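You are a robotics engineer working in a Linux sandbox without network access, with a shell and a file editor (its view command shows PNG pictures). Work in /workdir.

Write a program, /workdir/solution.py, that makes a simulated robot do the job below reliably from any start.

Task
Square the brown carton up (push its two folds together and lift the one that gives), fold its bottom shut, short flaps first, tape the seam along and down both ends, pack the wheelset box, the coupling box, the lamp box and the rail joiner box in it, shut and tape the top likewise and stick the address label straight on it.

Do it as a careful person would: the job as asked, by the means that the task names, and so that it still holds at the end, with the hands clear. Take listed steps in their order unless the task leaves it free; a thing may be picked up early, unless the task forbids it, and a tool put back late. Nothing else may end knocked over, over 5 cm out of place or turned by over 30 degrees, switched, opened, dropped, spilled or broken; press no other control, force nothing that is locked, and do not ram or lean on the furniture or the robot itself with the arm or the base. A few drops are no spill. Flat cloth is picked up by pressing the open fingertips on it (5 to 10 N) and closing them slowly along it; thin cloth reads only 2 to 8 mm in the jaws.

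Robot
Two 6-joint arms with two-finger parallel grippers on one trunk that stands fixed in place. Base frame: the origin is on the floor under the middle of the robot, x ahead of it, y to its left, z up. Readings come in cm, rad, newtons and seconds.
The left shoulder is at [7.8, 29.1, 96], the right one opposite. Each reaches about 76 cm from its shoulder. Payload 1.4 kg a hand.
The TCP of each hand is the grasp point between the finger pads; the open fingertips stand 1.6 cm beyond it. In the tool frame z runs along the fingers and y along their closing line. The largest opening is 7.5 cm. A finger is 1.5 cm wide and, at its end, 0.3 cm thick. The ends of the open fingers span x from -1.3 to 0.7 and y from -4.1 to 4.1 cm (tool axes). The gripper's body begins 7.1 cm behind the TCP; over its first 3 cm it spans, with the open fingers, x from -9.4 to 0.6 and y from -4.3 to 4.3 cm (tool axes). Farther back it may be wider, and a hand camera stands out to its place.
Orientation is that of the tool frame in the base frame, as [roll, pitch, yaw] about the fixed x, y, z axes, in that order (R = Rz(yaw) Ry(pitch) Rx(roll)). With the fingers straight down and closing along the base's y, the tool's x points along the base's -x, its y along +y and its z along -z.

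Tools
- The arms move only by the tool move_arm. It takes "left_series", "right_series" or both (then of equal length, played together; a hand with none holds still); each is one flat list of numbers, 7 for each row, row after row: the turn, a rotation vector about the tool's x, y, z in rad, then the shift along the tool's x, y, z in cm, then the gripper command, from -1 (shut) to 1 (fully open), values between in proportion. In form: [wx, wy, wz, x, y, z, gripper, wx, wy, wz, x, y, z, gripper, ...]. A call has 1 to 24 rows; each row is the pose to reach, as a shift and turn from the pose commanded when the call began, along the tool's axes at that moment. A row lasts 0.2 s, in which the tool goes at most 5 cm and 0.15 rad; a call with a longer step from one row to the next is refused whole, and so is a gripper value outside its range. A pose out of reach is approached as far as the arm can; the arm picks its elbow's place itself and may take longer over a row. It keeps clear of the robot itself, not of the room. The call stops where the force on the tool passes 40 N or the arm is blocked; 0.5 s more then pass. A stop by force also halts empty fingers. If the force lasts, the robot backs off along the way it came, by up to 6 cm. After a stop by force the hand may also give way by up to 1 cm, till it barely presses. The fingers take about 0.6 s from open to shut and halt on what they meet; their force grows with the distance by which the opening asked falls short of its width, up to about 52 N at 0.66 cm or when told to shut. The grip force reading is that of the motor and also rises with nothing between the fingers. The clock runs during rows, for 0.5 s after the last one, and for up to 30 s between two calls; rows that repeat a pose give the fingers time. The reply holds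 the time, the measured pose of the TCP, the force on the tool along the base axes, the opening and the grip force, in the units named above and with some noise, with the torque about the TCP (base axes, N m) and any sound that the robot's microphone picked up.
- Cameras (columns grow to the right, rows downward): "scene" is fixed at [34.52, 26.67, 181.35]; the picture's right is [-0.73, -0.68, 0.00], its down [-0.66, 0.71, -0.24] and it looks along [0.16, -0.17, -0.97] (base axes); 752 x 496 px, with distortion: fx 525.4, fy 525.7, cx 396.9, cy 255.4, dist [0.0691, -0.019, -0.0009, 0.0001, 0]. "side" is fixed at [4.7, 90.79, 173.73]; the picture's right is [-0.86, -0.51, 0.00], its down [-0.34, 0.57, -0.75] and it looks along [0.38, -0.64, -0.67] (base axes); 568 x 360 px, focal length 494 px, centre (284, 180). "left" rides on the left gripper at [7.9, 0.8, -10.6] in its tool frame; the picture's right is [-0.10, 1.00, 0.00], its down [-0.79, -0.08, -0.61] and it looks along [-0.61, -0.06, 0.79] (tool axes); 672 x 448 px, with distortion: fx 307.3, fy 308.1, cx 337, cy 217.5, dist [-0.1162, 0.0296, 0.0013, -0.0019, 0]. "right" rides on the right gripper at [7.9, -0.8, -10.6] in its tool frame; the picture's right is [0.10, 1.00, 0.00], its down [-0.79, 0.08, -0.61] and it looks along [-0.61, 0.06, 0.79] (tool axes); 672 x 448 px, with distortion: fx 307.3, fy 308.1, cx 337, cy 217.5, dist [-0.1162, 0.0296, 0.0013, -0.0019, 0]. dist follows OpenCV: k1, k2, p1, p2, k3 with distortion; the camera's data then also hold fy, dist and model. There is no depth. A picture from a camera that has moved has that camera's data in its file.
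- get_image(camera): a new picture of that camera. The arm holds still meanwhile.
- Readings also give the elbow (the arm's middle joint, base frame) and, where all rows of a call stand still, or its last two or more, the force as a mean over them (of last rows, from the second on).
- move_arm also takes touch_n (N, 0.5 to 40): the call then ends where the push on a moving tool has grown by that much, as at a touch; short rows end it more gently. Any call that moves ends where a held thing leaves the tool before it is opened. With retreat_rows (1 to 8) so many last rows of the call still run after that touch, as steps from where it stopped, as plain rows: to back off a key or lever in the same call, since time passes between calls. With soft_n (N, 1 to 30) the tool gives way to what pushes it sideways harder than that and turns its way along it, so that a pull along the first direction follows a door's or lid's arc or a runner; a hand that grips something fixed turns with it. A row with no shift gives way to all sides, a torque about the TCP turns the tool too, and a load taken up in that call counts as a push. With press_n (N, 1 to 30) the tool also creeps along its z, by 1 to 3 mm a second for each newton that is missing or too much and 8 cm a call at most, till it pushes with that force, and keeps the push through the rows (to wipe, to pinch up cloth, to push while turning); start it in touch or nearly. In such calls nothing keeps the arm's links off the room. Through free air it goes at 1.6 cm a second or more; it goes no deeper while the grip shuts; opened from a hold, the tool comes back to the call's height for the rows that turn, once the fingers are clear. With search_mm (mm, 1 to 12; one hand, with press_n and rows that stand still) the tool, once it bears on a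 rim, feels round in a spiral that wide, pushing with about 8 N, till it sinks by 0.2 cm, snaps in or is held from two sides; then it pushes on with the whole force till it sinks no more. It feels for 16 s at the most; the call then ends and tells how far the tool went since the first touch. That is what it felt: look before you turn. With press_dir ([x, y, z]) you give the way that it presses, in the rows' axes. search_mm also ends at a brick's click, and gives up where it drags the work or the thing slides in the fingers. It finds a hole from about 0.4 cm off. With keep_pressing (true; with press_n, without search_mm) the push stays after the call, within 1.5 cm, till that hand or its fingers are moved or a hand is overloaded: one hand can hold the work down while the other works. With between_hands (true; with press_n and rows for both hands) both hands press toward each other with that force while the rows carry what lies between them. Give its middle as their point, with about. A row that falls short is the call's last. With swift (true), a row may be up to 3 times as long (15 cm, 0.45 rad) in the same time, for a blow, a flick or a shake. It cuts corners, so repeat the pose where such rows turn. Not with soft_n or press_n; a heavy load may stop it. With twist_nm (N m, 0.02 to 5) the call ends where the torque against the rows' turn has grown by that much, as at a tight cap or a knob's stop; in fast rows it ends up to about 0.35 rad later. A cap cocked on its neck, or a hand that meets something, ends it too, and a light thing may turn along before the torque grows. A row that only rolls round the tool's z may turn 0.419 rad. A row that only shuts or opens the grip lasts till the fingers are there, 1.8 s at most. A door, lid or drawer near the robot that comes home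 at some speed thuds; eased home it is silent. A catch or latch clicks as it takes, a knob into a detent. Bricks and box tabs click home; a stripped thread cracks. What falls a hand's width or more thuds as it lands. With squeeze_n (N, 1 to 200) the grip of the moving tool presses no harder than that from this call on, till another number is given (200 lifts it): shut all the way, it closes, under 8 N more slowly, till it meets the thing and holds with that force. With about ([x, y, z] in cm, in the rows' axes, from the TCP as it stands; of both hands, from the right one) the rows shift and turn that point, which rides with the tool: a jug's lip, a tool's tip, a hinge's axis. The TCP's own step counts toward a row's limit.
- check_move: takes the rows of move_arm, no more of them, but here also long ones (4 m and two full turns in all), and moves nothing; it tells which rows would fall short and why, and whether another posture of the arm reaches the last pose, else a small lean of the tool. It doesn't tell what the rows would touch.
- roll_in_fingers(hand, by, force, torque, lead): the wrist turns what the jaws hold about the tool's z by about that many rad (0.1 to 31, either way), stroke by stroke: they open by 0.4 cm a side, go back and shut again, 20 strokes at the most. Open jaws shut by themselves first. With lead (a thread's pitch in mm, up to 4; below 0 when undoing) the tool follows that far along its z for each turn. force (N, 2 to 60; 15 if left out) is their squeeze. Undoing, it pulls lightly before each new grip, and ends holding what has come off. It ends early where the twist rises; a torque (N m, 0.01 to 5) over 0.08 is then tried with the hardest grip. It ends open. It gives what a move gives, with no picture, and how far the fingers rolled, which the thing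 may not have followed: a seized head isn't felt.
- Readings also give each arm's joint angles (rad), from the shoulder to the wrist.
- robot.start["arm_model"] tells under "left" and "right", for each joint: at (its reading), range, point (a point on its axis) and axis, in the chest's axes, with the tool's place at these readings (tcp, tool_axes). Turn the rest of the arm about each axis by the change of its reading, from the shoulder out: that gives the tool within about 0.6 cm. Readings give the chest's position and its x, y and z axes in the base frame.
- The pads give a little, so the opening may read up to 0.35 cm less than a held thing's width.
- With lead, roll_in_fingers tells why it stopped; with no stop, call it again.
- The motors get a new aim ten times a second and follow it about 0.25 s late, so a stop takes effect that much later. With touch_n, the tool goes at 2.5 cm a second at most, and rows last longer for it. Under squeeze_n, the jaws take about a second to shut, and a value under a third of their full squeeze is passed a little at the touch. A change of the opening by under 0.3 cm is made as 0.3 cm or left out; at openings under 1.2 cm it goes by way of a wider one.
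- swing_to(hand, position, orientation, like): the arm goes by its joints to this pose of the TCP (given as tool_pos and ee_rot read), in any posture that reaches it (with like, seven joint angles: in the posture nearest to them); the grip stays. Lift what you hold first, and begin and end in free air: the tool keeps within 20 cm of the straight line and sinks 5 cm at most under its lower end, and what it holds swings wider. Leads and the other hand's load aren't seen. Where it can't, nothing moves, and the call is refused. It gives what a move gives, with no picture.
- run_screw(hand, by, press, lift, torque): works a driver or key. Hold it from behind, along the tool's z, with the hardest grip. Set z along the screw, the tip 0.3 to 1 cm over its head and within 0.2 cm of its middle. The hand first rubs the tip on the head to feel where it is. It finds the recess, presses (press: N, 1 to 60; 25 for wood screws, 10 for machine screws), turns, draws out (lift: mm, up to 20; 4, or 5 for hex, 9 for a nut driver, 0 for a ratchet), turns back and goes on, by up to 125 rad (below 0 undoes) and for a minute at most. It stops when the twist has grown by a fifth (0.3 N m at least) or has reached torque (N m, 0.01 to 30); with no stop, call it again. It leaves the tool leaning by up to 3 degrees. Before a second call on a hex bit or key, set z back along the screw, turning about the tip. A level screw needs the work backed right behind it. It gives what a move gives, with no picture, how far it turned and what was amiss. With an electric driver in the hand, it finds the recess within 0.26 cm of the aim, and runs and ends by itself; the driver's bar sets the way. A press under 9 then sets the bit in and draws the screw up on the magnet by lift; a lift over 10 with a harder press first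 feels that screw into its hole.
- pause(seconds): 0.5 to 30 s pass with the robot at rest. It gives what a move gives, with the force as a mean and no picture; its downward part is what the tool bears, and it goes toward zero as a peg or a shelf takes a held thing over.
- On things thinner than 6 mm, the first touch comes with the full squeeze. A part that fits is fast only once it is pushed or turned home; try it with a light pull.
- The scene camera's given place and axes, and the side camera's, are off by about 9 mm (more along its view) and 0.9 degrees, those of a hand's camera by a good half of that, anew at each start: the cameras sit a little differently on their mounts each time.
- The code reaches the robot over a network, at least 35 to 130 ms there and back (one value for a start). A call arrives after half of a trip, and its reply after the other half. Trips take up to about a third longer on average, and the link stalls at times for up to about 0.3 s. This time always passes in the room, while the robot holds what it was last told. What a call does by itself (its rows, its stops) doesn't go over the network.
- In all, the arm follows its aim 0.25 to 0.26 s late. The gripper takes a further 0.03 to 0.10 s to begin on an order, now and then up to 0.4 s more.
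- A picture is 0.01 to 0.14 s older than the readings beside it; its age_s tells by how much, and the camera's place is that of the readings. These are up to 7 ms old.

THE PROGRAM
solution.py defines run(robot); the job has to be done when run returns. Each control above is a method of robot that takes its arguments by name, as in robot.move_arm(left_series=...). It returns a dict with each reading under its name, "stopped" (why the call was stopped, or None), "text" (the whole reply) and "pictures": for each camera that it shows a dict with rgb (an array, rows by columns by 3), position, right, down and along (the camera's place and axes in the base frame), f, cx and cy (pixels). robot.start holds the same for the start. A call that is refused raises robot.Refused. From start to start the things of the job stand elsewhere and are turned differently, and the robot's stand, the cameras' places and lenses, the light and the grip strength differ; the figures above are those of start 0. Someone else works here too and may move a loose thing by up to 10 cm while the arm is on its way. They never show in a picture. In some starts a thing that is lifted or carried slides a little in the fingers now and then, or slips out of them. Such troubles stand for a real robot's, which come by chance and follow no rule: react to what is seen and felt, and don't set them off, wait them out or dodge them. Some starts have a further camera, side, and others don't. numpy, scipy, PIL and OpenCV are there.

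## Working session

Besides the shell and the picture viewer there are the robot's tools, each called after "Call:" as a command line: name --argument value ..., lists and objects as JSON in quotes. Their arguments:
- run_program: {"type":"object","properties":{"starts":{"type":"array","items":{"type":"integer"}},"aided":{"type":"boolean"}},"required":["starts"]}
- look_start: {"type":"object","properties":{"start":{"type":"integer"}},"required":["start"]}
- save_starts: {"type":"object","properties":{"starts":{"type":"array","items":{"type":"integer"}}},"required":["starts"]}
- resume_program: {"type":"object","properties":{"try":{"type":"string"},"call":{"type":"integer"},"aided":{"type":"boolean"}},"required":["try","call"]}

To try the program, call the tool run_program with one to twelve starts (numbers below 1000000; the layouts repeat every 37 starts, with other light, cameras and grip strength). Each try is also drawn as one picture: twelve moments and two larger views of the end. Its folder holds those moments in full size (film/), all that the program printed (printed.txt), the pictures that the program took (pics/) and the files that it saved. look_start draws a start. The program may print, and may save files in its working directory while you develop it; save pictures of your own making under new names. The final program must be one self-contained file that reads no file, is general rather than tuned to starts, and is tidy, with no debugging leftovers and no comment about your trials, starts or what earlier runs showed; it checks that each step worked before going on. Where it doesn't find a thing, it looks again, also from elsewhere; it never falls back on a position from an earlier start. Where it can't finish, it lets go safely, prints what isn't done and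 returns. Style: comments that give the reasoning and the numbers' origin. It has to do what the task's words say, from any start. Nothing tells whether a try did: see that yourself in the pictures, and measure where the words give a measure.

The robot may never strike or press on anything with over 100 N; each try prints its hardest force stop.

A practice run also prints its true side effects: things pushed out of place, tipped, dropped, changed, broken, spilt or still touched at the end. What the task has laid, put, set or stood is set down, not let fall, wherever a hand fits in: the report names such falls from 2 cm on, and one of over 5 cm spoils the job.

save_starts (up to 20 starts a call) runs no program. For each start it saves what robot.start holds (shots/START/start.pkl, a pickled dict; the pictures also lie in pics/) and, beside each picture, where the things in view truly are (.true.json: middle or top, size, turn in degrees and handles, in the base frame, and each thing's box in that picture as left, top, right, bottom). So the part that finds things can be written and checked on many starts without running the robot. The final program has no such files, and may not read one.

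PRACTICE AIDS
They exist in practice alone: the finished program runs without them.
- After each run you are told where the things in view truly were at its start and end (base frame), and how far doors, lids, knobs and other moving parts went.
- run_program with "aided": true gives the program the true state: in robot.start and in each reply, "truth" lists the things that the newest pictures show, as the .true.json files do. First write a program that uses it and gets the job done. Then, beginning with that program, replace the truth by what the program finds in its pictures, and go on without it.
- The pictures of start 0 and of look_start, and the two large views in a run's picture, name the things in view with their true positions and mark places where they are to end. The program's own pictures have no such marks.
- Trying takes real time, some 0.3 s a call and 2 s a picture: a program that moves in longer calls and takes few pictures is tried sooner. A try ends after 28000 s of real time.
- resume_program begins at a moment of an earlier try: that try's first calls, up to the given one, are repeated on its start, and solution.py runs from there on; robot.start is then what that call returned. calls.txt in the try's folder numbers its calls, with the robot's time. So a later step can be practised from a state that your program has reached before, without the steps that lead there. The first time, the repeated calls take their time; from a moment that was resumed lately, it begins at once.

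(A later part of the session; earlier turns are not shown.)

```bash
cd /workdir && sed -n 521,1030p src/e_job.py
```

```text
    def bring(self, spot):
        """Slides the carton to a spot, unless it is about there."""
        target = self.carton._replace(place=spot).grounded()
        if self.carton.place.differs(target.place, 3, 8):
            self.carry(lambda place: [place, target.place], 6)
            self.note_carton(target)
            self.see_carton()

    def carry(self, path, force):
        """Pinches the end walls and takes the line between the fingertips along a path,
        which is a function of the carton's place."""
        rig = self.rig

        def touch(hand, style, axis, half, force=0):
            azimuth, tilt = style
            R = aim(axis.yaw / 2 - hand.side * azimuth, tilt, 90 * hand.side)
            # The corner on the camera's side is the one that touches.
            return Goal(axis.at(0, hand.side * half, 0) - 0.7 * R[:, 0], R, axis.R @ Y * -hand.side * force, 0)

        styles = {hand: rig.choose(hand, [(first - less, tilt) for tilt in (70, 62, 54) for less in (0, 8, 16)],
                                   lambda style: [touch(hand, style, axis, half) for axis in path(self.carton.place)
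                                                  for half in (END, END + 3)], without=("carton",))
                  for hand, first in ((self.left, 65), (self.right, 72))}

        def pinch(axis, half, force=0):
            return {hand: touch(hand, style, axis, half, force) for hand, style in styles.items()}

        def follow(stations):
            rig.move({hand: [goals[hand] for goals in stations] for hand in styles}, step=1)

        axes = path(self.approach(lambda place: pinch(path(place)[0], END + 3)))
        half = END - rig.feel(pinch(axes[0], END, force), before=0.9, beyond=1.3, stride=0.3)
        follow([pinch(axis, half, force) for axis in axes[1:3]])
        if axes[3:]:
            rig.pause(2)   # for the swing to die down
            follow([pinch(axis, half, force) for axis in axes[3:]])
        follow([pinch(axes[-1], half + away) for away in (1, 3.5)])

    def work_spot(self, least_y=14, from_board=16.5):
        return Place(vec(np.clip(self.front + 10, 45, 48), max(least_y, self.board_edge + from_board), 0), WORK_YAW)

    def packing_spot(self):
        """Farther left, to leave room for handing the boxes over."""
        return self.work_spot(25, 28)._replace(yaw=-16)

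    def stand_up(self):
        """The open tube would shear in a pinch, so each hand grips a short flap. The wrists
        pitch through only half the turn; then they take a new grip, one after the other."""
        if not self.carton.lying:
            return
        rig = self.rig
        spot = self.work_spot()._replace(yaw=0)
        if self.carton.place.p[1] > 24:   # too far left for the right hand to face its flap
            self.bring(Place(vec(49, max(19, spot.p[1]), 0), 0))

        def on_flap(hand, start, grip, turned, up=0.7, out=0, gap=None):
            """A grip is how far across the flap it is, and the tilt it would have at no turn."""
            across, tilt = grip
            share = min(turned / 45, 1)
            middle = start.p + (spot.p - start.p) * share
            middle[2] = BENCH + OPEN * sin(turned) + (MID_X + CARD / 2) * cos(turned) + up
            R = rz(start.yaw * (1 - share)) @ ry(turned)
            return Goal(middle + R @ vec(2.6 - OPEN - out, hand.side * MID_Y, across), R @ aim(0, tilt), gap=gap)

        def easiest(hand, across, tilts, turns):
            return rig.choose(hand, [(across, tilt) for tilt in tilts], lambda grip: [
                on_flap(hand, self.carton.place, grip, turned, out=out) for turned in turns for out in (0, 2)],
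                without=("carton",))

        # Low on the flap at first, for the fingers' slanted backs to clear the upper flap.
        first = {hand: easiest(hand, -4.5, range(72, 54, -4), (0, 45)) for hand in rig.hands}
        second = {hand: easiest(hand, 1, range(108, 140, 5), (45, 90)) for hand in rig.hands}
        start = self.approach(lambda place: {
            hand: on_flap(hand, place, (-2.5, 48), 0, out=4.8, gap=4.5) for hand in rig.hands})

        def together(grips, *stations, **options):
            rig.move({hand: [on_flap(hand, start, grip, *station) for station in stations]
                      for hand, grip in grips.items()}, **options)

        together(first, (0, 0, 2.4), (0, 0))
        for hand in rig.hands:
            self.grip_card(hand)
        self.attitudes = [self.carton._replace(place=spot, lying=lying).grounded() for lying in (True, False)]
        together(first, *[(turned,) for turned in (0, 15, 30, 45)], step=1.2)
        for hand, grip in second.items():
            rig.grip(hand, 2)
            together({hand: grip}, (45,))
            self.grip_card(hand)
        together(second, (60,), (75,), (90,), (90, 0.2), step=1.2)
        self.note_carton(self.carton._replace(place=spot, lying=False))
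        together(second, (90, 0.2, 0, 3), (90, 0.2, 0, 3))
        rig.move({hand: [Goal(hand.goal.p - 6 * hand.goal.R[:, 2], hand.goal.R)] for hand in rig.hands})
        self.see_carton("shear")
        if self.carton.lying:
            raise Snag("the carton has fallen back")

    def grip_card(self, hand):
        self.rig.grip(hand, 0, squeeze_n=200)
        if hand.width < 0.12:
            raise Snag("the fingers missed the flap")

    def turn_over(self):
        """Two more quarter turns. The open flaps draw the centre of mass 1.1 cm their way."""
        spot = self.packing_spot()
        if not self.carton.foot_shut:
            self.tumble((-4, -1.1), np.hypot(OPEN - 1.1, MID_X + 4), Carton(spot, True, True))
        if self.carton.lying:
            self.tumble((-3.4, 0), np.hypot(SHUT + 3.4, MID_X), Carton(spot, False, True))

    # -- Folding --------------------------------------------------------------------------

    def fold_short_flaps(self):
        """Both at once, so that the pushes cancel. They spring back by two fifths of their
        deepest fold, so they are pushed as far into the carton as they go."""
        self.bring(self.work_spot())
        rig = self.rig
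        fingers = hand_points(0)
        fingers = fingers[fingers[:, 2] > -8] + 0.3 * X

        def on_flap(hand, style, place, angle, force=0, off=0):
            azimuth, roll, x = style
            R = aim(-hand.side * azimuth, np.interp(angle, (60, 134), (60, 28)), hand.side * roll)
            inward = -hand.side * Y
            outward, normal = inward * sin(angle) + Z * cos(angle), Z * sin(angle) - inward * cos(angle)
            radius = np.interp(angle, (40, 60), (5, 5.6))
            points = fingers @ R.T
            stands_off = -(points @ normal)[points @ outward + radius < FLAP].min()
            tip = (vec(x, hand.side * MID_Y, SHORT_HINGE) + outward * radius
                   + normal * (stands_off + CARD / 2 + off) + 0.3 * R[:, 0])
            return Goal(place.at(*tip), place.R @ R, place.R @ -normal * force, 0)

        begin = {self.left: self.carton.left, self.right: self.carton.right}
        styles = {hand: rig.choose(hand, [(70, 35, 0), (60, 45, 0), (45, 40, -0.5), (30, 30, -1)],
                                   lambda style: [on_flap(hand, style, self.carton.place, a, off=off)
                                                  for a, off in ((0, 3), (70, 3), (90, 0), (134, 0))],
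                                   without=("carton",))
                  for hand in rig.hands}
        place = self.approach(lambda place: {hand: on_flap(hand, styles[hand], place, begin[hand], off=3)
                                             for hand in rig.hands})

        def fold(stations, step):
            rig.move({hand: [on_flap(hand, styles[hand], place, max(a, begin[hand]), *more) for a, *more in stations]
                      for hand in rig.hands}, step=step)

        # A crease takes about 30 N cm once it yields.
        self.note_carton(self.carton._replace(left=80, right=80))
        fold([(0,), (10, 2), (20, 4)] + [(a, 5.5) for a in (30, 40, *range(54, 135, 10))], 0.7)
        rig.pause(2)
        fold([(120, 4), (105, 2), (90, 1), (75,), (70, 0, 2), (40, 0, 4)], 1.5)
        self.note_carton(self.carton._replace(shear=0))
        self.see_carton("shear", "left", "right")
        if min(self.carton.left, self.carton.right) < 62:
            raise Snag("a short flap stands up again")

    def fold_long_flaps(self):
        """Creases the long flaps, the far one first, so that they lean well in."""
        if min(self.carton.left, self.carton.right) < 62:
            self.fold_short_flaps()
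        self.bring(self.work_spot())
        for name, side in (("far", 1), ("near", -1)):
            if getattr(self.carton, name) < 28:
                self.roll_flap(name, side)
                self.see_carton("near", "far")
            if getattr(self.carton, name) < 28:
                raise Snag(f"the {name} flap stands up again")

    def roll_flap(self, name, side):
        """Takes a long flap by its right corner and rolls it in about its crease. A push
        would slide the light carton; a twist doesn't. The short flaps' edges would jam the
        first long flap, so the left hand keeps them down till that flap lies over them."""
        rig, left, right = self.rig, self.left, self.right
        begin = getattr(self.carton, name)

        def corner(place, tilt, angle, out=0, force=0, gap=None):
            R = ry(-side * angle)
            tip = vec(side * MID_X, 0, LONG_HINGE) + R @ vec(0, -8 - out, 5.2)
            return Goal(place.at(*tip), place.R @ R @ aim(90, tilt), -force * Z, gap)

        def bar(place, style, back=0):
            # Leaning, the fingers' slanted backs lie level across the gap, on both short flaps.
            # High up, the wrist has to tilt forward.
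            lean, azimuth, x = style
            R = place.R @ ry(-lean - 2.5 * max(back - 6, 0)) @ aim(azimuth - 90, 41, 180)
            return Goal(place.at(x, -5.4, SHORT_HINGE - 0.4) + back * (0.8 * Z + 0.3 * place.R @ Y), R, gap=0)

        def roll(*angles):
            """The crease's 35 N cm would tip the carton, if the hand didn't bear down."""
            rig.go(right, *[corner(place, tilt, max(a, begin), force=5) for a in angles], step=0.7)

        def ease_in(angle):
            # A free flap bends the wrist by 4 degrees; a jammed one pries the fingers apart.
            roll(angle)
            if length(rotvec(right.R.T @ right.goal.R)) > np.radians(7) or right.width > 0.42:
                rig.go(right, corner(place, tilt, begin), step=0.8)
                raise Snag("the flap is jammed")

        tilt = rig.choose(right, (78, 70, 62), lambda tilt: [
            corner(self.carton.place, tilt, a, out, gap=4.5) for a, out in ((0, 6), (45, 6), (80, 0))],
            without=("carton",))
        style = rig.choose(left, ((8, 8, 0.5), (16, 4, 0.5), (24, 0, 1.5)), lambda style: [
            bar(self.carton.place, style, back) for back in (0, 6, 14)], without=("carton",))
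        first = side > 0

        def ready(place):
            goals = {right: corner(place, tilt, begin, out=6, gap=4.5)}
            return {left: bar(place, style, 12), **goals} if first else goals

        place = self.approach(ready)
        if first:
            rig.go(left, bar(place, style, 5))
            rig.go(left, bar(place, style)._replace(push=-4 * Z), step=0.7)
        rig.go(right, corner(place, tilt, begin))
        self.grip_card(right)
        roll(begin)
        ease_in(16)
        ease_in(32)
        if first:
            rig.go(left, *[bar(place, style, back) for back in (2, 6, 14)])
        self.note_carton(self.carton._replace(**{name: 42}))
        roll(45, 58, 70, 82)
        rig.go(right, *[corner(place, tilt, a, force=force) for a, force in ((68, 3), (56, 1), (45, 0))], step=1.2)
        rig.grip(right, 2.5)
        rig.shift(right, place.R @ Y * -6)

    # -- Taping ---------------------------------------------------------------------------

    def tape(self):
        """One hand holds the gun, so the other can't both keep the two flaps down and stay
        out of its way. It keeps them down from the right while their left half is taped;
        then it only has to steady the carton for the whole strip."""
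        self.fold_long_flaps()
        self.take_gun()
        if min(self.carton.near, self.carton.far) < 80:
            self.tack()
        self.lay_strip()
        self.lay_gun_down()
        self.see_carton()

    def roller(self, y, z, lean, push=(0, 0)):
        """The roller at y and z in the seam's plane. Lean is how far the gun's handle is
        ahead of it; the push is along y and z."""
        place = self.carton.place
        return Goal(place.at(0, y, z), place.R @ rx(-lean) @ aim(0, 90), place.R @ vec(0, *push))

    def stroke(self, *stations, step=0.5):
        """Rolls through the stations; gives how often tape was heard coming off the roll."""
        before = self.rig.heard["rip"]
        self.rig.go(self.left, *[self.roller(*station) for station in stations], step=step)
        return self.rig.heard["rip"] - before

    def tack(self):
        rig, left, right = self.rig, self.left, self.right
        top = SHUT + ROLLER_RADIUS

        def astride(place, tilt, angle, force=0, up=0):
            # Each finger's lower corner stays on its flap 5.6 cm from the crease.
            R = place.R @ aim(90, tilt)
            x = MID_X - 5.6 * sin(angle) + CARD / 2 * cos(angle)
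            z = LONG_HINGE + 5.6 * cos(angle) + CARD / 2 * sin(angle) + up
            return Goal(place.at(0, -5, z) - 0.7 * R[:, 0], R, -force * Z, min(2 * x, WIDE))

        tilt = rig.choose(right, (56, 64), lambda tilt: [
            astride(self.carton.place, tilt, a, up=up) for a, up in ((40, 4), (90, 0))], without=("carton",))
        place = self.approach(lambda place: {right: astride(place, tilt, 40, up=4)})
        rig.go(right, *[astride(place, tilt, a, force) for a, force in (
            (40, 0), (50, 3), (60, 7), (70, 10), (80, 12), (90, 14))], step=0.6)
        self.note_carton(self.carton._replace(near=90, far=90, left=90, right=90))
        rig.travel({left: self.roller(3, top + 3.5, 38)})
        top -= rig.feel({left: self.roller(2.5, top, 38, (0, -8))}, before=1.2, stride=0.5)
        rips = self.stroke((9.6, top, 38, (1, -8))) + self.down_left_end(top)
        rig.shift(right, NOTHING, 4 * Z - place.R @ Y * 3, step=1)
        if rips < 3:
            raise Snag("the tape didn't take")

    def down_left_end(self, top):
        """Lifts off at the left edge (rolling over it, the roller would drop), starts again
        right under it, rolls 4 cm down and leans the blade onto the wall to cut."""
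        wall, high = END + ROLLER_RADIUS, top - 1.9
        self.stroke((10.4, top + 0.5, 45), (wall + 1.5, top + 0.4, 55), (wall + 1.8, high, 58), step=0.8)
        wall -= self.rig.feel({self.left: self.roller(wall, high, 58, (-6, 0))}, before=0.8)
        rips = self.stroke((wall, high - 4.2, 58, (-6, -1)))
        cuts = self.rig.heard["snap"]
        for lean in (33, 22):
            if self.rig.heard["snap"] == cuts:
                self.stroke((wall + 0.2, high - 4.2, lean, (-4, 0)))
        self.stroke((wall + 4, high - 3, 30), (wall + 8, top + 4, 20), step=2)
        if self.rig.heard["snap"] == cuts:
            raise Snag("the tape wasn't cut")
        return rips

    def lay_strip(self):
        rig, left, right = self.rig, self.left, self.right
        top, wall = SHUT + ROLLER_RADIUS, -END - ROLLER_RADIUS

        def steady(place, azimuth, up=0, force=0):
            return Goal(place.at(5, -6, SHUT + 0.65 + up), place.R @ aim(azimuth, 75, -10), -force * Z, 0)

        azimuth = rig.choose(right, (117, 112, 107), lambda azimuth: [
            steady(self.carton.place, azimuth, up) for up in (0, 3)], without=("carton",))
        self.note_carton(self.carton.mended(self.look()))
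        place = self.approach(lambda place: {right: steady(place, azimuth, 3)})
        rig.feel({right: steady(place, azimuth, force=13)})
        rig.travel({left: self.roller(wall - 2.5, top + 3, 0)})
        self.stroke((wall - 2.5, 0, 0), step=1.5)
        wall += rig.feel({left: self.roller(wall, 0, 0, (6, 0))}, before=1.2, beyond=2.5, stride=0.6)
        right_end = self.stroke((wall, 4.2, 0, (6, 0)))
        # Still pushing, the roller climbs over the edge and springs onto the top.
        self.stroke((wall + 0.7, 5, 0, (4, 0)), (wall + 0.7, 5.8, 0, (4, 0)), (wall + 2.3, top + 0.2, 0, (2, 0)))
        seam = self.stroke((wall + 3.1, top, 3, (1, -4)), (wall + 4.1, top, 8, (1, -8)), (-4, top, 15, (1, -8)),
                           (2, top, 25, (1, -8)))
        top = place.local(left.p)[2]
        seam += self.stroke((6, top, 30, (1, -8)), (9.6, top, 38, (1, -8)))
        left_end = self.down_left_end(top)
        rig.shift(right, NOTHING, 4 * Z, step=1)
        self.note_carton(self.carton._replace(taped=True))
        # The roll is heard every 2 to 4 cm of tape that sticks.
        if min(right_end, left_end) < 1 or seam < 4:
            raise Snag("the tape didn't take everywhere")

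    # -- Packing --------------------------------------------------------------------------

    def pack(self, name):
        """Only the right arm reaches the board, and only the left one down into the carton:
        the box is handed over by way of the bench. The boxes go side by side on the floor,
        since a pile would be in the short flaps' way."""
        end, row = ((1, 1), (-1, 1), (1, -1), (-1, -1))[list(BOXES).index(name)]
        self.put_boxes_down()
        if name in self.lost:
            self.search(name)
        self.lost.add(name)
        if not self.is_packed(name):
            self.bring(self.packing_spot())
            if self.left_grasp(name, self.places[name], end)[1] < 0.4:
                self.hand_over(name, end)
            self.put_in(name, end, row)
            self.search(name)
            self.see_carton()
            if not self.is_packed(name):
                raise Snag(f"the {name} is not in the carton")
        del self.rig.obstacles[name]

    def is_packed(self, name):
        return self.ground(self.places[name].p) == BENCH + 2 * CARD

    def from_above(self, name, place, end, lean, up=0, tilt=0):
        """The left hand on a box that lies along the x of place. Only leaning, with its
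        camera raised toward the carton's end, does the hand fit between the flaps."""
        long, wide, high = self.sizes[name]
        return Goal(place.at(end * min(1.4, long / 2 - 1.6), 0, high - 1) + up * Z,
                    place.R @ rx(-tilt) @ ry(-end * lean) @ aim(0, 0, 90 + 90 * end), gap=wide + 2.6)

    def left_grasp(self, name, place, end):
        """How the left hand best takes a box, as a function of the height above it, and
        how easy that is."""
        def ease(grasp):
            return self.rig.ease(self.left, [grasp(0), grasp(4.5)], without=(name, "board"))

        grasps = [partial(self.from_above, name, place._replace(yaw=place.yaw + about), end, lean)
                  for lean in (PACKING_LEAN, 8) for about in (0, 180)]
        grasp = max(grasps, key=lambda grasp: min(ease(grasp), 0.6))
        return grasp, ease(grasp)

    def right_grasp(self, name, place, style, up=0):
        """The right hand on a box from behind: tilt, turn against the box, place along it."""
        tilt, skew, x = style
        _, wide, high = self.sizes[name]
        return Goal(place.at(x, 0, high - 1.3) + up * Z, aim(place.yaw + skew, tilt),
                    gap=WIDE if skew else wide + 2.8)

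    def grasp_box(self, hand, name, goal):
        rig, box = self.rig, self.places[name]
        rig.go(hand, goal, step=1.2)
        rig.grip(hand, 0, squeeze_n=18)
        if abs(hand.width - self.sizes[name][1]) > 0.6:
            rig.grip(hand, goal.gap)
            rig.shift(hand, 6 * Z)
            raise Snag(f"the fingers missed the {name}")
        del rig.obstacles[name]
        # Its refuge is over the bench to the left of the carton, where it hides nothing.
        hand.take(name, [(*(box.at(x, 0, 1.6) - goal.p) @ goal.R, 2) for x in (-2, 0, 2)],
                  Goal(vec(self.front + 8, self.carton.place.p[1] + 24 * hand.side, 92), aim(0, 15)))
        hand.source = goal._replace(gap=0), box
        rig.shift(hand, 4.5 * Z)

    def set_box_down(self, hand, goal, place, play):
        name = hand.holds
        self.rig.feel({hand: goal._replace(push=-2 * Z, gap=0)}, before=0.8, stride=0.4)
        hand.let_go()
        self.note(name, place)
        self.rig.grip(hand, self.sizes[name][1] + play)

    def put_boxes_down(self):
        """Takes a box that a snag has left in a hand back to where it came from."""
        for hand in self.rig.hands:
            if hand.holds in BOXES:
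                goal, place = hand.source
                self.rig.travel({hand: goal._replace(p=goal.p + 3.5 * Z)})
                self.set_box_down(hand, goal, place, 2)
                self.rig.shift(hand, 4.5 * Z)

    def hand_over(self, name, end):
        rig, right = self.rig, self.right
        long = self.sizes[name][0]

        def easiest(place):
            place = place._replace(yaw=fold_angle(place.yaw - 20, 180) + 20)
            styles = [(tilt, skew, x) for skew in (0, 15, -15, 28) for x in (0, 1.3 - long / 2)
                      for tilt in (20, 28, 35, 42, 48)]
            return place, rig.choose(right, styles, lambda style: [
                self.right_grasp(name, place, style, up) for up in (0, 4.5)], without=(name, "board"))

        box, style = easiest(self.reach_for(
            name, lambda place: {right: self.right_grasp(name, *easiest(place), 4.5)}, "right"))
        self.grasp_box(right, name, self.right_grasp(name, box, style))
        style = style[0], 0, style[2]   # the fingers have turned it their way
        spots = [Place(vec(self.front + x, max(self.board_edge + 5.5, y), BENCH), yaw)
                 for y in (3, 0, -3) for x in (5, 7) for yaw in (40, 25, 55, 70)]
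        spot = rig.choose(self.left, spots, lambda spot: [
            self.from_above(name, spot, end, PACKING_LEAN, up) for up in (0, 4.5)])
        rig.travel({right: self.right_grasp(name, spot, style, 3.5)._replace(gap=0)})
        self.set_box_down(right, self.right_grasp(name, spot, style), spot, 2)
        rig.shift(right, 4.5 * Z)
        self.search(name)

    def put_in(self, name, end, row):
        rig, hand = self.rig, self.left
        box = self.reach_for(name, lambda place: {hand: self.left_grasp(name, place, end)[0](4.5)}, "left")
        self.grasp_box(hand, name, self.left_grasp(name, box, end)[0](0))
        offset = min(1.4, self.sizes[name][0] / 2 - 1.6)

        def slot(place, x):
            return Place(place.at(x, end * (6.2 - offset), 2 * CARD - SHUT), place.yaw + 90)

        # High up, the wrist has to tilt forward. The tips go out to their row once the hand's
        # body is between the walls; there, only these tilts keep both it and the motor on the
        # back of the wrist off the flaps.
        x, tilt = (3.1, 17) if row > 0 else (-2.2, 1)
        stations = (1.5, 18, 18), (1.3, 11, 12), (0.8, 6, 6), (x, 3, tilt), (x, 0.1 + 0.03 * tilt, tilt)

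        def way_in(place):
            return [self.from_above(name, slot(place, x), end, PACKING_LEAN, up, tilt)._replace(gap=None)
                    for x, up, tilt in stations]

        place = self.approach(lambda place: {hand: way_in(place)[0]})
        *way, floor = way_in(place)
        self.way_out, self.places[name] = way[::-1], slot(place, x)
        rig.go(hand, *way[1:], step=1.2)
        self.set_box_down(hand, floor, slot(place, x), 1.2)
        rig.go(hand, *self.way_out, step=2)
        self.way_out = []

    # -- The label ------------------------------------------------------------------------

    def stick_label(self):
        """The right hand draws the label off its feeder and holds it over the near flap. It
        would stay on that hand's finger, so the left one presses it on before it is let go."""
        rig, left, right = self.rig, self.left, self.right
        held = 1.6 - LABEL[0] / 2   # the fingertips reach 1.6 cm over its end

        def at_end(label, tilt, back=0, up=0, gap=None):
            return Goal(label.at(held - back, 0, up), aim(label.yaw, tilt, -90), gap=gap)

        tilt = rig.choose(right, (78, 72, 66, 60), lambda tilt: [
            at_end(self.places["label"], tilt, back, gap=3) for back in (0, 4)], without=("label",))
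        label = self.reach_for("label", lambda label: {right: at_end(label, tilt, 4, gap=3)}, "scene")
        rig.go(right, at_end(label, tilt), step=1)
        rig.grip(right, 0, squeeze_n=200)
        rig.go(right, at_end(label, tilt, 3.5, 0.5), at_end(label, tilt, 4, 7), step=0.8)
        right.take("label", [(x, -z * 0.3, z, 1) for x in (-3.5, 3.5) for z in (0, 5, 9.5)], right.goal)

        def target(place):
            return Place(place.at(-2.9, 0, SHUT), place.yaw + 90)

        goal = target(self.approach(lambda place: {right: at_end(target(place), 76, up=5)}))
        rig.go(right, at_end(goal, 76, up=1), step=0.8)
        pose = self.carton.place.R @ aim(-20, 25)

        def dab(along, across, force=0, up=0):
            return Goal(goal.at(along, across, up + 0.3), pose, -force * Z, 0)

        rig.travel({left: dab(4, 0, up=3)})
        rig.feel({left: dab(4, 0, 8)})
        bare = self.left.goal.p[2] - dab(0, 0).p[2]
        rig.grip(right, 1)
        right.let_go()
        rig.go(right, at_end(goal, 76, 4, 0.9), at_end(goal, 76, 9, 4), step=0.6)
        rig.shift(left, NOTHING, 2 * Z)
        self.rest(right)
        for along in (4.4, 2.2, 0, -2.2, -4.4):
            rig.go(left, *[dab(along, across, force, bare + up) for across in (0, -2.5, 2.5)
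                           for force, up in ((0, 1.5), (0, 0), (8, 0), (0, 0), (0, 1.5))], step=1)
        rig.shift(left, 4 * Z)
        self.rest()


def run(robot):
    job = Job(robot)
    steps = job.steps()
    for done, (_, step) in enumerate(steps):
        try:
            job.attempt(step)
        except Snag as snag:
            job.give_up()
            print(f"Stopped, since {snag}. Not done: {'; '.join(name for name, _ in steps[done:])}.")
            return
    print("The carton is packed, taped and labelled.")
```

```bash
cd /workdir && cat dev.py && cat tr.py && cat build.py && cat ed.py
```

```text
"""Development harness: checkpoints, truth comparison, optional truth override."""
import os, pickle, time, traceback, numpy as np
import core
from core import *
np.set_printoptions(precision=1,suppress=True,linewidth=200)
class Tap:
    "counts calls, keeps the newest truth"
    def __init__(s,robot): s.r=robot; s.start=robot.start; s.n=0; s.T={}; s.fresh={}; s.t=robot.start.get('t',0); s.last=robot.start; s.take(robot.start)
    def take(s,r):
        t=r.get('truth')
        if t is not None:
            things={x['name'].replace('brown carton ',''):x for x in (t.get('things',[]) if isinstance(t,dict) else t)}
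            s.T.update(things); s.fresh=things
        if 'left_tool_pos' in r: s.last=r; s.t=r['t']
    def __getattr__(s,k):
        f=getattr(s.r,k)
        if k=='Refused': return f
        def call(**kw):
            r=f(**kw); s.n+=1; s.take(r)
            if k=='get_image': s.pic=r['pictures'][kw['camera']]
            else:
                odd=[l[:110] for l in r['text'].split('\n') if not l.startswith(('t:','left_','right_','chest','heard: rip','heard: snap','stops so far')) and 'joints allow' not in l and l.strip()]
                if odd: print('   !!',s.n,odd)
            return r
        return call
def true_carton(T,like):
    "Carton from the listed parts, in the attitude of `like`"
    ang=lambda n:T[n]['now'] if n in T else None
    th=next((T[n]['now'] for n in('left wall','right wall') if n in T),None)
    if th is None: th=180-T['back wall']['now'] if 'back wall' in T else 90
    u,v,w=Y,Z,X; d=-u*cos(th)+v*sin(th); P=[];W=[]
    mids={'front':-d*MID_X,'back':d*MID_X,'left':u*MID_Y,'right':-u*MID_Y}
    for k,m in mids.items():
        n='brown carton' if k=='front' else k+' wall'
        if n in T: P.append(m); W.append(T[n]['centre'])
        for e,sg in(('bottom',-1),('top',1)):
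            n=f'{k} {e} flap'
            if n in T: P.append(m+w*sg*(4.6 if k in('front','back') else 4.25)); W.append(T[n]['pivot'])
    if len(P)<3: return None
    P,W=np.array(P),np.array(W,float); R=Rotation.align_vectors(W-W.mean(0),P-P.mean(0))[0].as_matrix(); c=W.mean(0)-R@P.mean(0)
    yaw=bearing(R@u)-90; Q=rz(yaw); own=Q@ry(-90) if like.lying else Q
    e='top' if like.foot_shut else 'bottom'; sg=1 if e=='top' else -1
    tilt=np.degrees(np.arccos(np.clip((R@w*sg)@own[:,2],-1,1))); bk=(R@v)@own[:,0]>0
    f=lambda k,old:T.get(f'{k} {e} flap',{'now':np.nan})['now']
    return Carton(Place(c,yaw),like.lying,like.foot_shut,(th-90)*(1 if bk else -1),f('front' if bk else 'back',like.near),f('back' if bk else 'front',like.far),f('left',like.left),f('right',like.right)),tilt
def brief(c): return '%s %.0f s%.0f n%.0f f%.0f l%.0f r%.0f'%(c.place.p,c.place.yaw,*c[3:8])
TRUE={'board':'spares board','label':'address label','gun':'red tape gun','flat carton':'brown carton'}
class Dev(Job):
    override=False; verbose=True
    def look(s,camera='scene'):
        v=super().look(camera); r=s.robot
        pickle.dump(dict(n=r.n,camera=camera,picture=r.pic,truth=r.fresh,covers=v.covers,err=s.scene_error,carton=s.carton,places=dict(s.places),stage=getattr(s,'stage',''),by=traceback.extract_stack()[-2].name,
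                         hands={h.name:(h.tip,h.R,h.width) for h in s.rig.hands}),open('look_%03d.pkl'%r.n,'wb'))
        return v
    def note(s,name,place):
        super().note(name,place); t=s.robot.fresh.get(TRUE.get(name,name))
        if t and s.verbose and traceback.extract_stack()[-2].name=='spot':
            p=t['handles'][0] if name=='gun' else t['centre']; print('   ',name,place.p[:2],round(place.yaw),'err',(place.p-p)[:2])
    def see_carton(s,*unknown):
        like=s.carton
        try: super().see_carton(*unknown); like=s.carton
        except Snag as e:
            if not s.override: raise
            print('   VISION',e)
        t=true_carton(s.robot.fresh,like)
        if t:
            print('   ',s.robot.n,'true',brief(t[0]),'tilt %.0f'%t[1],'| err',(s.carton.place.p-t[0].place.p)[:2],'%.0f'%(s.carton.place.yaw-t[0].place.yaw),*['%s%+.0f'%(k[0],getattr(s.carton,k)-getattr(t[0],k)) for k in unknown])
            if s.override:
                if t[1]>12: raise Snag('wrong attitude')
                if s.carton.place.differs(t[0].grounded().place,.8,3): s.note_carton(s.carton._replace(place=t[0].place))
                s.note_carton(s.carton._replace(**{k:getattr(t[0],k) for k in unknown if np.isfinite(getattr(t[0],k))}))
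LOG=[]
def _send(rig,goals,_orig=Rig.send,**kw):
    h0=Counter(rig.heard)
    try: return _orig(rig,goals,**kw)
    finally:
        tap=rig.robot
        if isinstance(tap,Tap):
            by=[f for f in traceback.extract_stack()[:-1] if f.name not in('move','go','shift','grip','follow','fold','stroke','squeeze','settle')]
            rec=dict(n=tap.n,by=f'{by[-1].name}:{by[-1].lineno}',heard=dict(rig.heard-h0),T=dict(tap.fresh),t=tap.t,carton=getattr(rig,'job',None) and rig.job.carton,
                hands={h.name[0]:dict(goal=goals[h][-1] if h in goals else None,p=h.p,R=h.R,tip=h.tip,cmd=h.command,w=h.width,F=vec(*tap.last[h.name+'_ft_force'])) for h in rig.hands})
            with open('trace.pkl','ab') as f: pickle.dump(rec,f)
Rig.send=_send
def key(r): return np.r_[r['t']*.2,r['left_tool_pos'],r['right_tool_pos']]
def go(robot,cls=Dev,until=None,first=None):
    tap=Tap(robot); job=cls(tap); k0=0; t0=time.time()
    if robot.start['t']>0:
        f=min(os.listdir('/workdir/ck'),key=lambda f:length(vec(*map(float,f[:-4].split('_')))-key(robot.start))-1e-10*(os.path.getmtime('/workdir/ck/'+f)-1.79e9))
        k0,tap.n,d=pickle.load(open('/workdir/ck/'+f,'rb')); d['robot']=d['rig'].robot=tap; job.__dict__.update(d)
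    job.rig.job=job
    for h in job.rig.hands:
        if not hasattr(h,'holds'): h.take(None,(),None)
    for k,(name,step) in enumerate(job.steps()):
        if k<k0: continue
        if k==until: break
        if k>k0:
            job.rig.pause(.5); job.rig.robot=job.rig.job=None; d={a:b for a,b in job.__dict__.items() if a!='robot'}
            pickle.dump((k,tap.n,d),open('/workdir/ck/'+'_'.join('%.2f'%x for x in key(tap.last))+'.pkl','wb')); job.rig.robot=tap; job.rig.job=job
        print(f'[{k}] call {tap.n} t{tap.t:.0f} {name}'); job.stage=name
        try: job.attempt(step) if hasattr(job,'attempt') else step()
        except Exception as e:
            print('FAILED at call',tap.n,repr(e),[f'{f.name}:{f.lineno}' for f in traceback.extract_tb(e.__traceback__)[1:]])
            if hasattr(job,'give_up'): job.give_up()
            job.look(); job.look('left'); job.look('right')
            t=job.carton and true_carton(tap.T,job.carton)
            if t: print('true',brief(t[0]),t[1])
            break
    print('end call',tap.n,'t',tap.t,'real %.0f s'%(time.time()-t0))
"tr.py FIRST LAST [run] : the trace of a try; positions in the frame of the carton as the program believed it"
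import sys,glob,pickle; from dev import *
d=sorted(glob.glob('runs/'+(sys.argv[3] if len(sys.argv)>3 else '')+'*'))[-1]; a,b=int(sys.argv[1]),int(sys.argv[2]); f=open(d+'/trace.pkl','rb')
fm=lambda v,k=1:'('+','.join('%.*f'%(k,x) for x in v)+')'
while True:
    try: r=pickle.load(f)
    except EOFError: break
    if not a<=r['n']<=b: continue
    c=r['carton']; P=c.place if c else Place(NOTHING,0); out=[]
    for k,h in r['hands'].items():
        g=h['goal']
        if g is not None: out.append(f"{k.upper()}{fm(P.local(h['p']))} e{fm((h['p']-g.p)@P.R)} r{fm(np.degrees(rotvec(h['R']@g.R.T))@P.R,0)} F{fm(h['F']@P.R,0)}"+(' w%.2f'%h['w'] if h['w']>.1 else ''))
    t=true_carton(r['T'],c or Carton(P,True,False))
    if t: t,tilt=t; out.append('| '+fm(P.local(t.place.p))+' y%.0f s%.0f n%.0f f%.0f l%.0f r%.0f'%(t.place.yaw-P.yaw,*t[3:8])+(' tilt%.0f'%tilt if tilt>1.5 else ''))
    print(r['n'],r['by'],*out,*[f'{k}{v}' for k,v in r['heard'].items()])
import glob
open('/workdir/core.py','w').write(''.join(open(f).read() for f in sorted(glob.glob('/workdir/src/[a-z]_*.py'))))
"tiny editing helper: from ed import *; f=F('src/e_job.py'); f.rep(a,b); f.cut(a,b,new); f.save()"
import os
class F:
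    def __init__(s,p='src/e_job.py'): s.p='/workdir/'+p; s.s=open(s.p).read()
    def rep(s,a,b,n=1):
        assert s.s.count(a)==n or n==0 and a in s.s,(s.s.count(a),a)
        s.s=s.s.replace(a,b)
    def cut(s,a,b,new):
        assert s.s.count(a)==1,(s.s.count(a),a)
        i=s.s.index(a); j=s.s.index(b,i+1); s.s=s.s[:i]+new+s.s[j:]
    def save(s): open(s.p,'w').write(s.s); os.system('python3 /workdir/build.py')
```

```bash
cd /workdir && cat t_pose.py && cat t_pose2.py && cat t_pose3.py && cat t_cal3.py && ls runs | tail -20
```

```text
import sys,pickle; from t_cal3 import *
from scipy.optimize import minimize
def things(T):
    out=[]
    for k,t in T.items():
        c=vec(*t['centre']) if 'centre' in t else None
        if k in BOXES: out.append((box_shape(k,BOXES[k][1]),Place(c-Z*BOXES[k][1][2]/2,t['yaw'])))
        elif k=='address label': out.append((label_shape(True),Place(c,t['yaw']+90)))
        elif k=='brown carton': out.append((flat_shape(),Place(c*(1,1,0)+80*Z,t['yaw']+90)))
        elif k=='red tape gun': out.append((gun_shape(),Place(vec(*t['handles'][0][:2],80),t['yaw'])))
        elif k=='spares board': out.append((board_shape(),Place(c+.7*Z,t['yaw']+90)))
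    return out
def camfit(v,th,wide):
    P=[];Q=[]
    for sh,pl in th:
        p,t=np.vstack(sh.points),np.vstack(sh.tangents); k=~hidden(p,pl.local(v.eye),sh.blocks); p,t=p[k]@pl.R.T+pl.p,t[k]@pl.R.T
        k=v.shows(p)&((p-v.eye)@v.axes[2]>5); P.append(p[k]); Q.append(p[k]+.3*t[k])
    P,Q=np.vstack(P),np.vstack(Q)
    if len(P)<120: return None
    mid=P.mean(0)
    def pose(x):   # shift keeps the middle of the things in the same pixel
        e=v.eye+x[3:]; a=(mid-v.eye)/length(mid-v.eye); b=(mid-e)/length(mid-e); return e,turn(np.cross(a,b))@turn(np.radians(x[:3])@v.axes)
    def score(x,sp):
        e,R=pose(x); A=v.axes@R.T
        def px(p): l=(p-e)@A.T; return l[:,:2]/l[:,2:]*v.focal+v.centre
        uv=px(P); run=px(Q)-uv; d=np.round(np.arctan2(run[:,1],run[:,0])/np.pi*DIRECTIONS).astype(int)%DIRECTIONS
        return sample(v.spread(sp),uv,d).mean()
    g=np.arange(-wide,wide+.1,wide/8); C=sorted(((score(vec(a,b,c,0,0,0),3),a,b,c) for a in g for b in g for c in g[::4]*.7),reverse=True)[:4]
    best=[]
    for _,a,b,c in C:
        x=vec(a,b,c,0,0,0)
        for sp,st in((2,1),(1,.5),(0,.3),(0,.15)):
            x=minimize(lambda x:-score(x,sp),x,method='Nelder-Mead',options=dict(initial_simplex=x+np.vstack([np.zeros(6),np.diag([.5,.5,1,1,1,1])*st]),xatol=.02,fatol=1e-4,maxfev=400)).x
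        best.append((score(x,0),x))
    s,x=max(best,key=lambda b:b[0]); e,R=pose(x); return e-v.eye,R,s,len(P)
if __name__=='__main__':
  for run in sys.argv[1:]:
    D=pickle.load(open(f'runs/{run}/poses.pkl','rb')); th=things(D[-1]['truth']); cams={}; out=[]
    for c in('scene','side'):
        v=View(D[0]['pics'][c],D[0]['covers']); r=camfit(v,th,2); cams[c]=v,r[:2]; print(run,c,v.eye,r[0],np.degrees(rotvec(r[1])),'%.2f'%r[2],r[3])
    for d in D[1:]:
        vs={}
        for c,(bg,err) in cams.items():
            v=View(d['pics'][c]); fix(v,err); ch=np.abs(cv2.GaussianBlur(np.log(v.rgb+15.)-np.log(bg.rgb+15.),(0,0),.8)).max(-1)
            m=(np.clip(ch*5-.5,0,1)*np.clip((.4-v.saturation)*6,0,1)).astype(np.float32); v.colours['dark']=m; v.colours['light']=1-m; vs[c]=v
        for nm,side in(('left',1),('right',-1)):
            h=Hand(nm,side); h.tip,h.R,h.width=d['hands'][nm]; o=dict(side=side,tip=h.tip,R=h.R,q=vec(*d[nm+'_joint angles']),rays={})
            for c,v in vs.items():
                if hidden(h.tip[None]+.7*h.R[:,2],v.eye,d['covers'])[0] or not v.shows(h.tip[None])[0] or abs((v.eye-h.tip)@h.R[:,2])/length(v.eye-h.tip)>.85: continue
                try: p,s=v.find(fingertip_shape(h,v),Place(h.tip,0),0,0)
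                except Exception: continue
                o['rays'][c]=(v.eye,p.p,s,p.yaw)
            v=View(d['pics'][nm],d['covers']); o['cam']=camfit(v,th,8); o['eye']=v.eye; out.append(o)
    pickle.dump(out,open(f'runs/{run}/fits.pkl','wb'))
import sys,pickle; from dev import *
for run in sys.argv[1:]:
  O=pickle.load(open(f'runs/{run}/fits.pkl','rb'))
  for side in(1,-1):
    for o in O:
        if o['side']!=side: continue
        s=''.join(' %s%s %.2f'%(c[:2],(r[1]-o['tip'])[:2],r[2]) for c,r in o['rays'].items() if r[2]>.8)
        if o['cam'] and o['cam'][2]>.25: s+=' cam%s rot%s %.2f n%d'%(o['cam'][0],np.degrees(rotvec(o['cam'][1])),*o['cam'][2:])
        if s: print(side,np.degrees(inverse(side,o['tip'],o['R'])[0]).round().astype(int),s)
import sys,pickle; from dev import *
from scipy.optimize import least_squares
np.set_printoptions(precision=2)
for run in sys.argv[1:]:
  O=pickle.load(open(f'runs/{run}/fits.pkl','rb'))
  for side in(1,-1):
    os_=[o for o in O if o['side']==side]
    def res(x,split=False,sig=1):
        A=[];B=[];C=[]
        for o in os_:
            q=inverse(side,o['tip'],o['R'])[0]; t0,R0,_=forward(side,q); t,R,_=forward(side,q+np.radians(x[:6])); t=t-t0+o['tip']+x[12:15]
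            for c,(eye,p,s,yaw) in o['rays'].items():
                if s>.93: r=(p-eye)/length(p-eye); d=t-eye; A.append(d-r*(d@r))
            if o['cam'] and o['cam'][2]>.36 and o['cam'][3]>220:
                m=(o['eye']-o['tip'])@o['R']; B.append(t+R@(m+x[6:9])-o['eye']-o['cam'][0]); C.append(np.degrees(rotvec(R@turn(np.radians(x[9:12]))@R0.T@o['cam'][1].T)))
        if split: return np.array(A),np.array(B),np.array(C)
        return np.r_[np.ravel(A)/.15,np.ravel(B)/.5,np.ravel(C)/.7,x[:6]/3,x[6:9]/.4,x[9:12]/.5,x[12:15]/.1]
    x=least_squares(res,np.zeros(15),loss='soft_l1').x; A,B,C=res(x,True); A0,B0,C0=res(0*x,True); md=lambda a:np.median(length(a)) if len(a) else np.nan
    E=np.array([(lambda q:forward(side,q+np.radians(x[:6]))[0]-forward(side,q)[0])(inverse(side,o['tip'],o['R'])[0]) for o in os_])
    print(run[4:],side,'dq',x[:6],'mount',x[6:9],x[9:12],'\n      tips n%d %.2f->%.2f (max %.2f)'%(len(A),md(A0),md(A),length(A).max()),'cam n%d %.2f->%.2f'%(len(B),md(B0),md(B)),'rot %.2f->%.2f'%(md(C0),md(C)),'tip err mean',E.mean(0),'max',np.abs(E).max(0))
import sys,glob,pickle; from t_cf import *
def raw(f):
    d=pickle.load(open(f,'rb')); return d,View(d['picture'],d['covers'],1)
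def solve(pts,rays,eye,sig):
    terms, misses = [np.eye(6)], [np.zeros(6)]
    for tip, ray in zip(pts, rays):
        across = np.eye(3) - np.outer(ray, ray); swung = np.cross(np.eye(3), ray).T * length(tip - eye)
        terms.append(np.hstack([across * 0.7, swung * np.radians(0.5)]) / sig); misses.append(across @ (tip - eye) / sig)
    e = np.linalg.lstsq(np.vstack(terms), np.hstack(misses), rcond=None)[0]
    return e[:3]*.7,turn(e[3:]*np.radians(.5))
def true_cam(d,v):
    T=d['truth']; P=[];Rr=[]
    for k,t in T.items():
        c=vec(*t['centre']) if 'centre' in t else None
        if k in BOXES: sh=box_shape(k,BOXES[k][1]); pl=Place(c-Z*BOXES[k][1][2]/2,t['yaw'])
        elif k=='address label': sh=label_shape(True); pl=Place(c,t['yaw']+90)
        elif k=='brown carton': sh=flat_shape(); pl=Place(c*(1,1,0)+80*Z,t['yaw']+90)
        elif k=='red tape gun': sh=gun_shape(); pl=Place(vec(*t['handles'][0][:2],80),t['yaw'])
        else: continue
        p,s=v.find(sh,pl,3,0); P.append(pl.p); Rr.append((p.p-v.eye)/length(p.p-v.eye))
    err=solve(P,Rr,v.eye,.1); res=[]
    for p,r in zip(P,Rr):
        r=err[1]@r; e=v.eye+err[0]; res.append((e+r*(p-e)[2]/r[2]-p)[:2])
    return err,np.abs(res).max()
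def fix(v,err): v.eye,v.axes=v.eye+err[0],v.axes@err[1].T
if __name__=='__main__':
  for run in sys.argv[1:]:
    fs=sorted(glob.glob(f'runs/{run}/look_*.pkl')); d,bg=raw(fs[3]); err,res=true_cam(d,bg); print(run,'eye',bg.eye,err[0],np.degrees(rotvec(err[1])),'res %.2f'%res)
    for f in fs[:3]:
        d,v=raw(f); fix(v,err); v.covers=[]
        ch=np.abs(cv2.GaussianBlur(np.log(v.rgb+15.)-np.log(bg.rgb+15.),(0,0),.8)).max(-1)
        m=(np.clip(ch*5-.5,0,1)*np.clip((.4-v.saturation)*6,0,1)).astype(np.float32); v.colours['dark']=m; v.colours['light']=1-m
        for nm,side in(('left',1),('right',-1)):
            h=Hand(nm,side); h.tip,h.R,h.width=d['hands'][nm]; sh=fingertip_shape(h,v)
            p,s=v.find(sh,Place(h.tip,0),0,0); print('   ',nm,h.tip.round(),(p.p-h.tip)[:2],'%.0f %.2f'%(p.yaw,s),'tool',(p.p-h.tip)@h.R)
065_start31
066_start31
067_start31
068_start31
069_start31
070_start31
071_start31
072_start31
073_start31
074_start31
075_start31
076_start31
077_start1
077_start12
077_start20
077_start5
078_start20
078_start22
078_start5
078_start7
```

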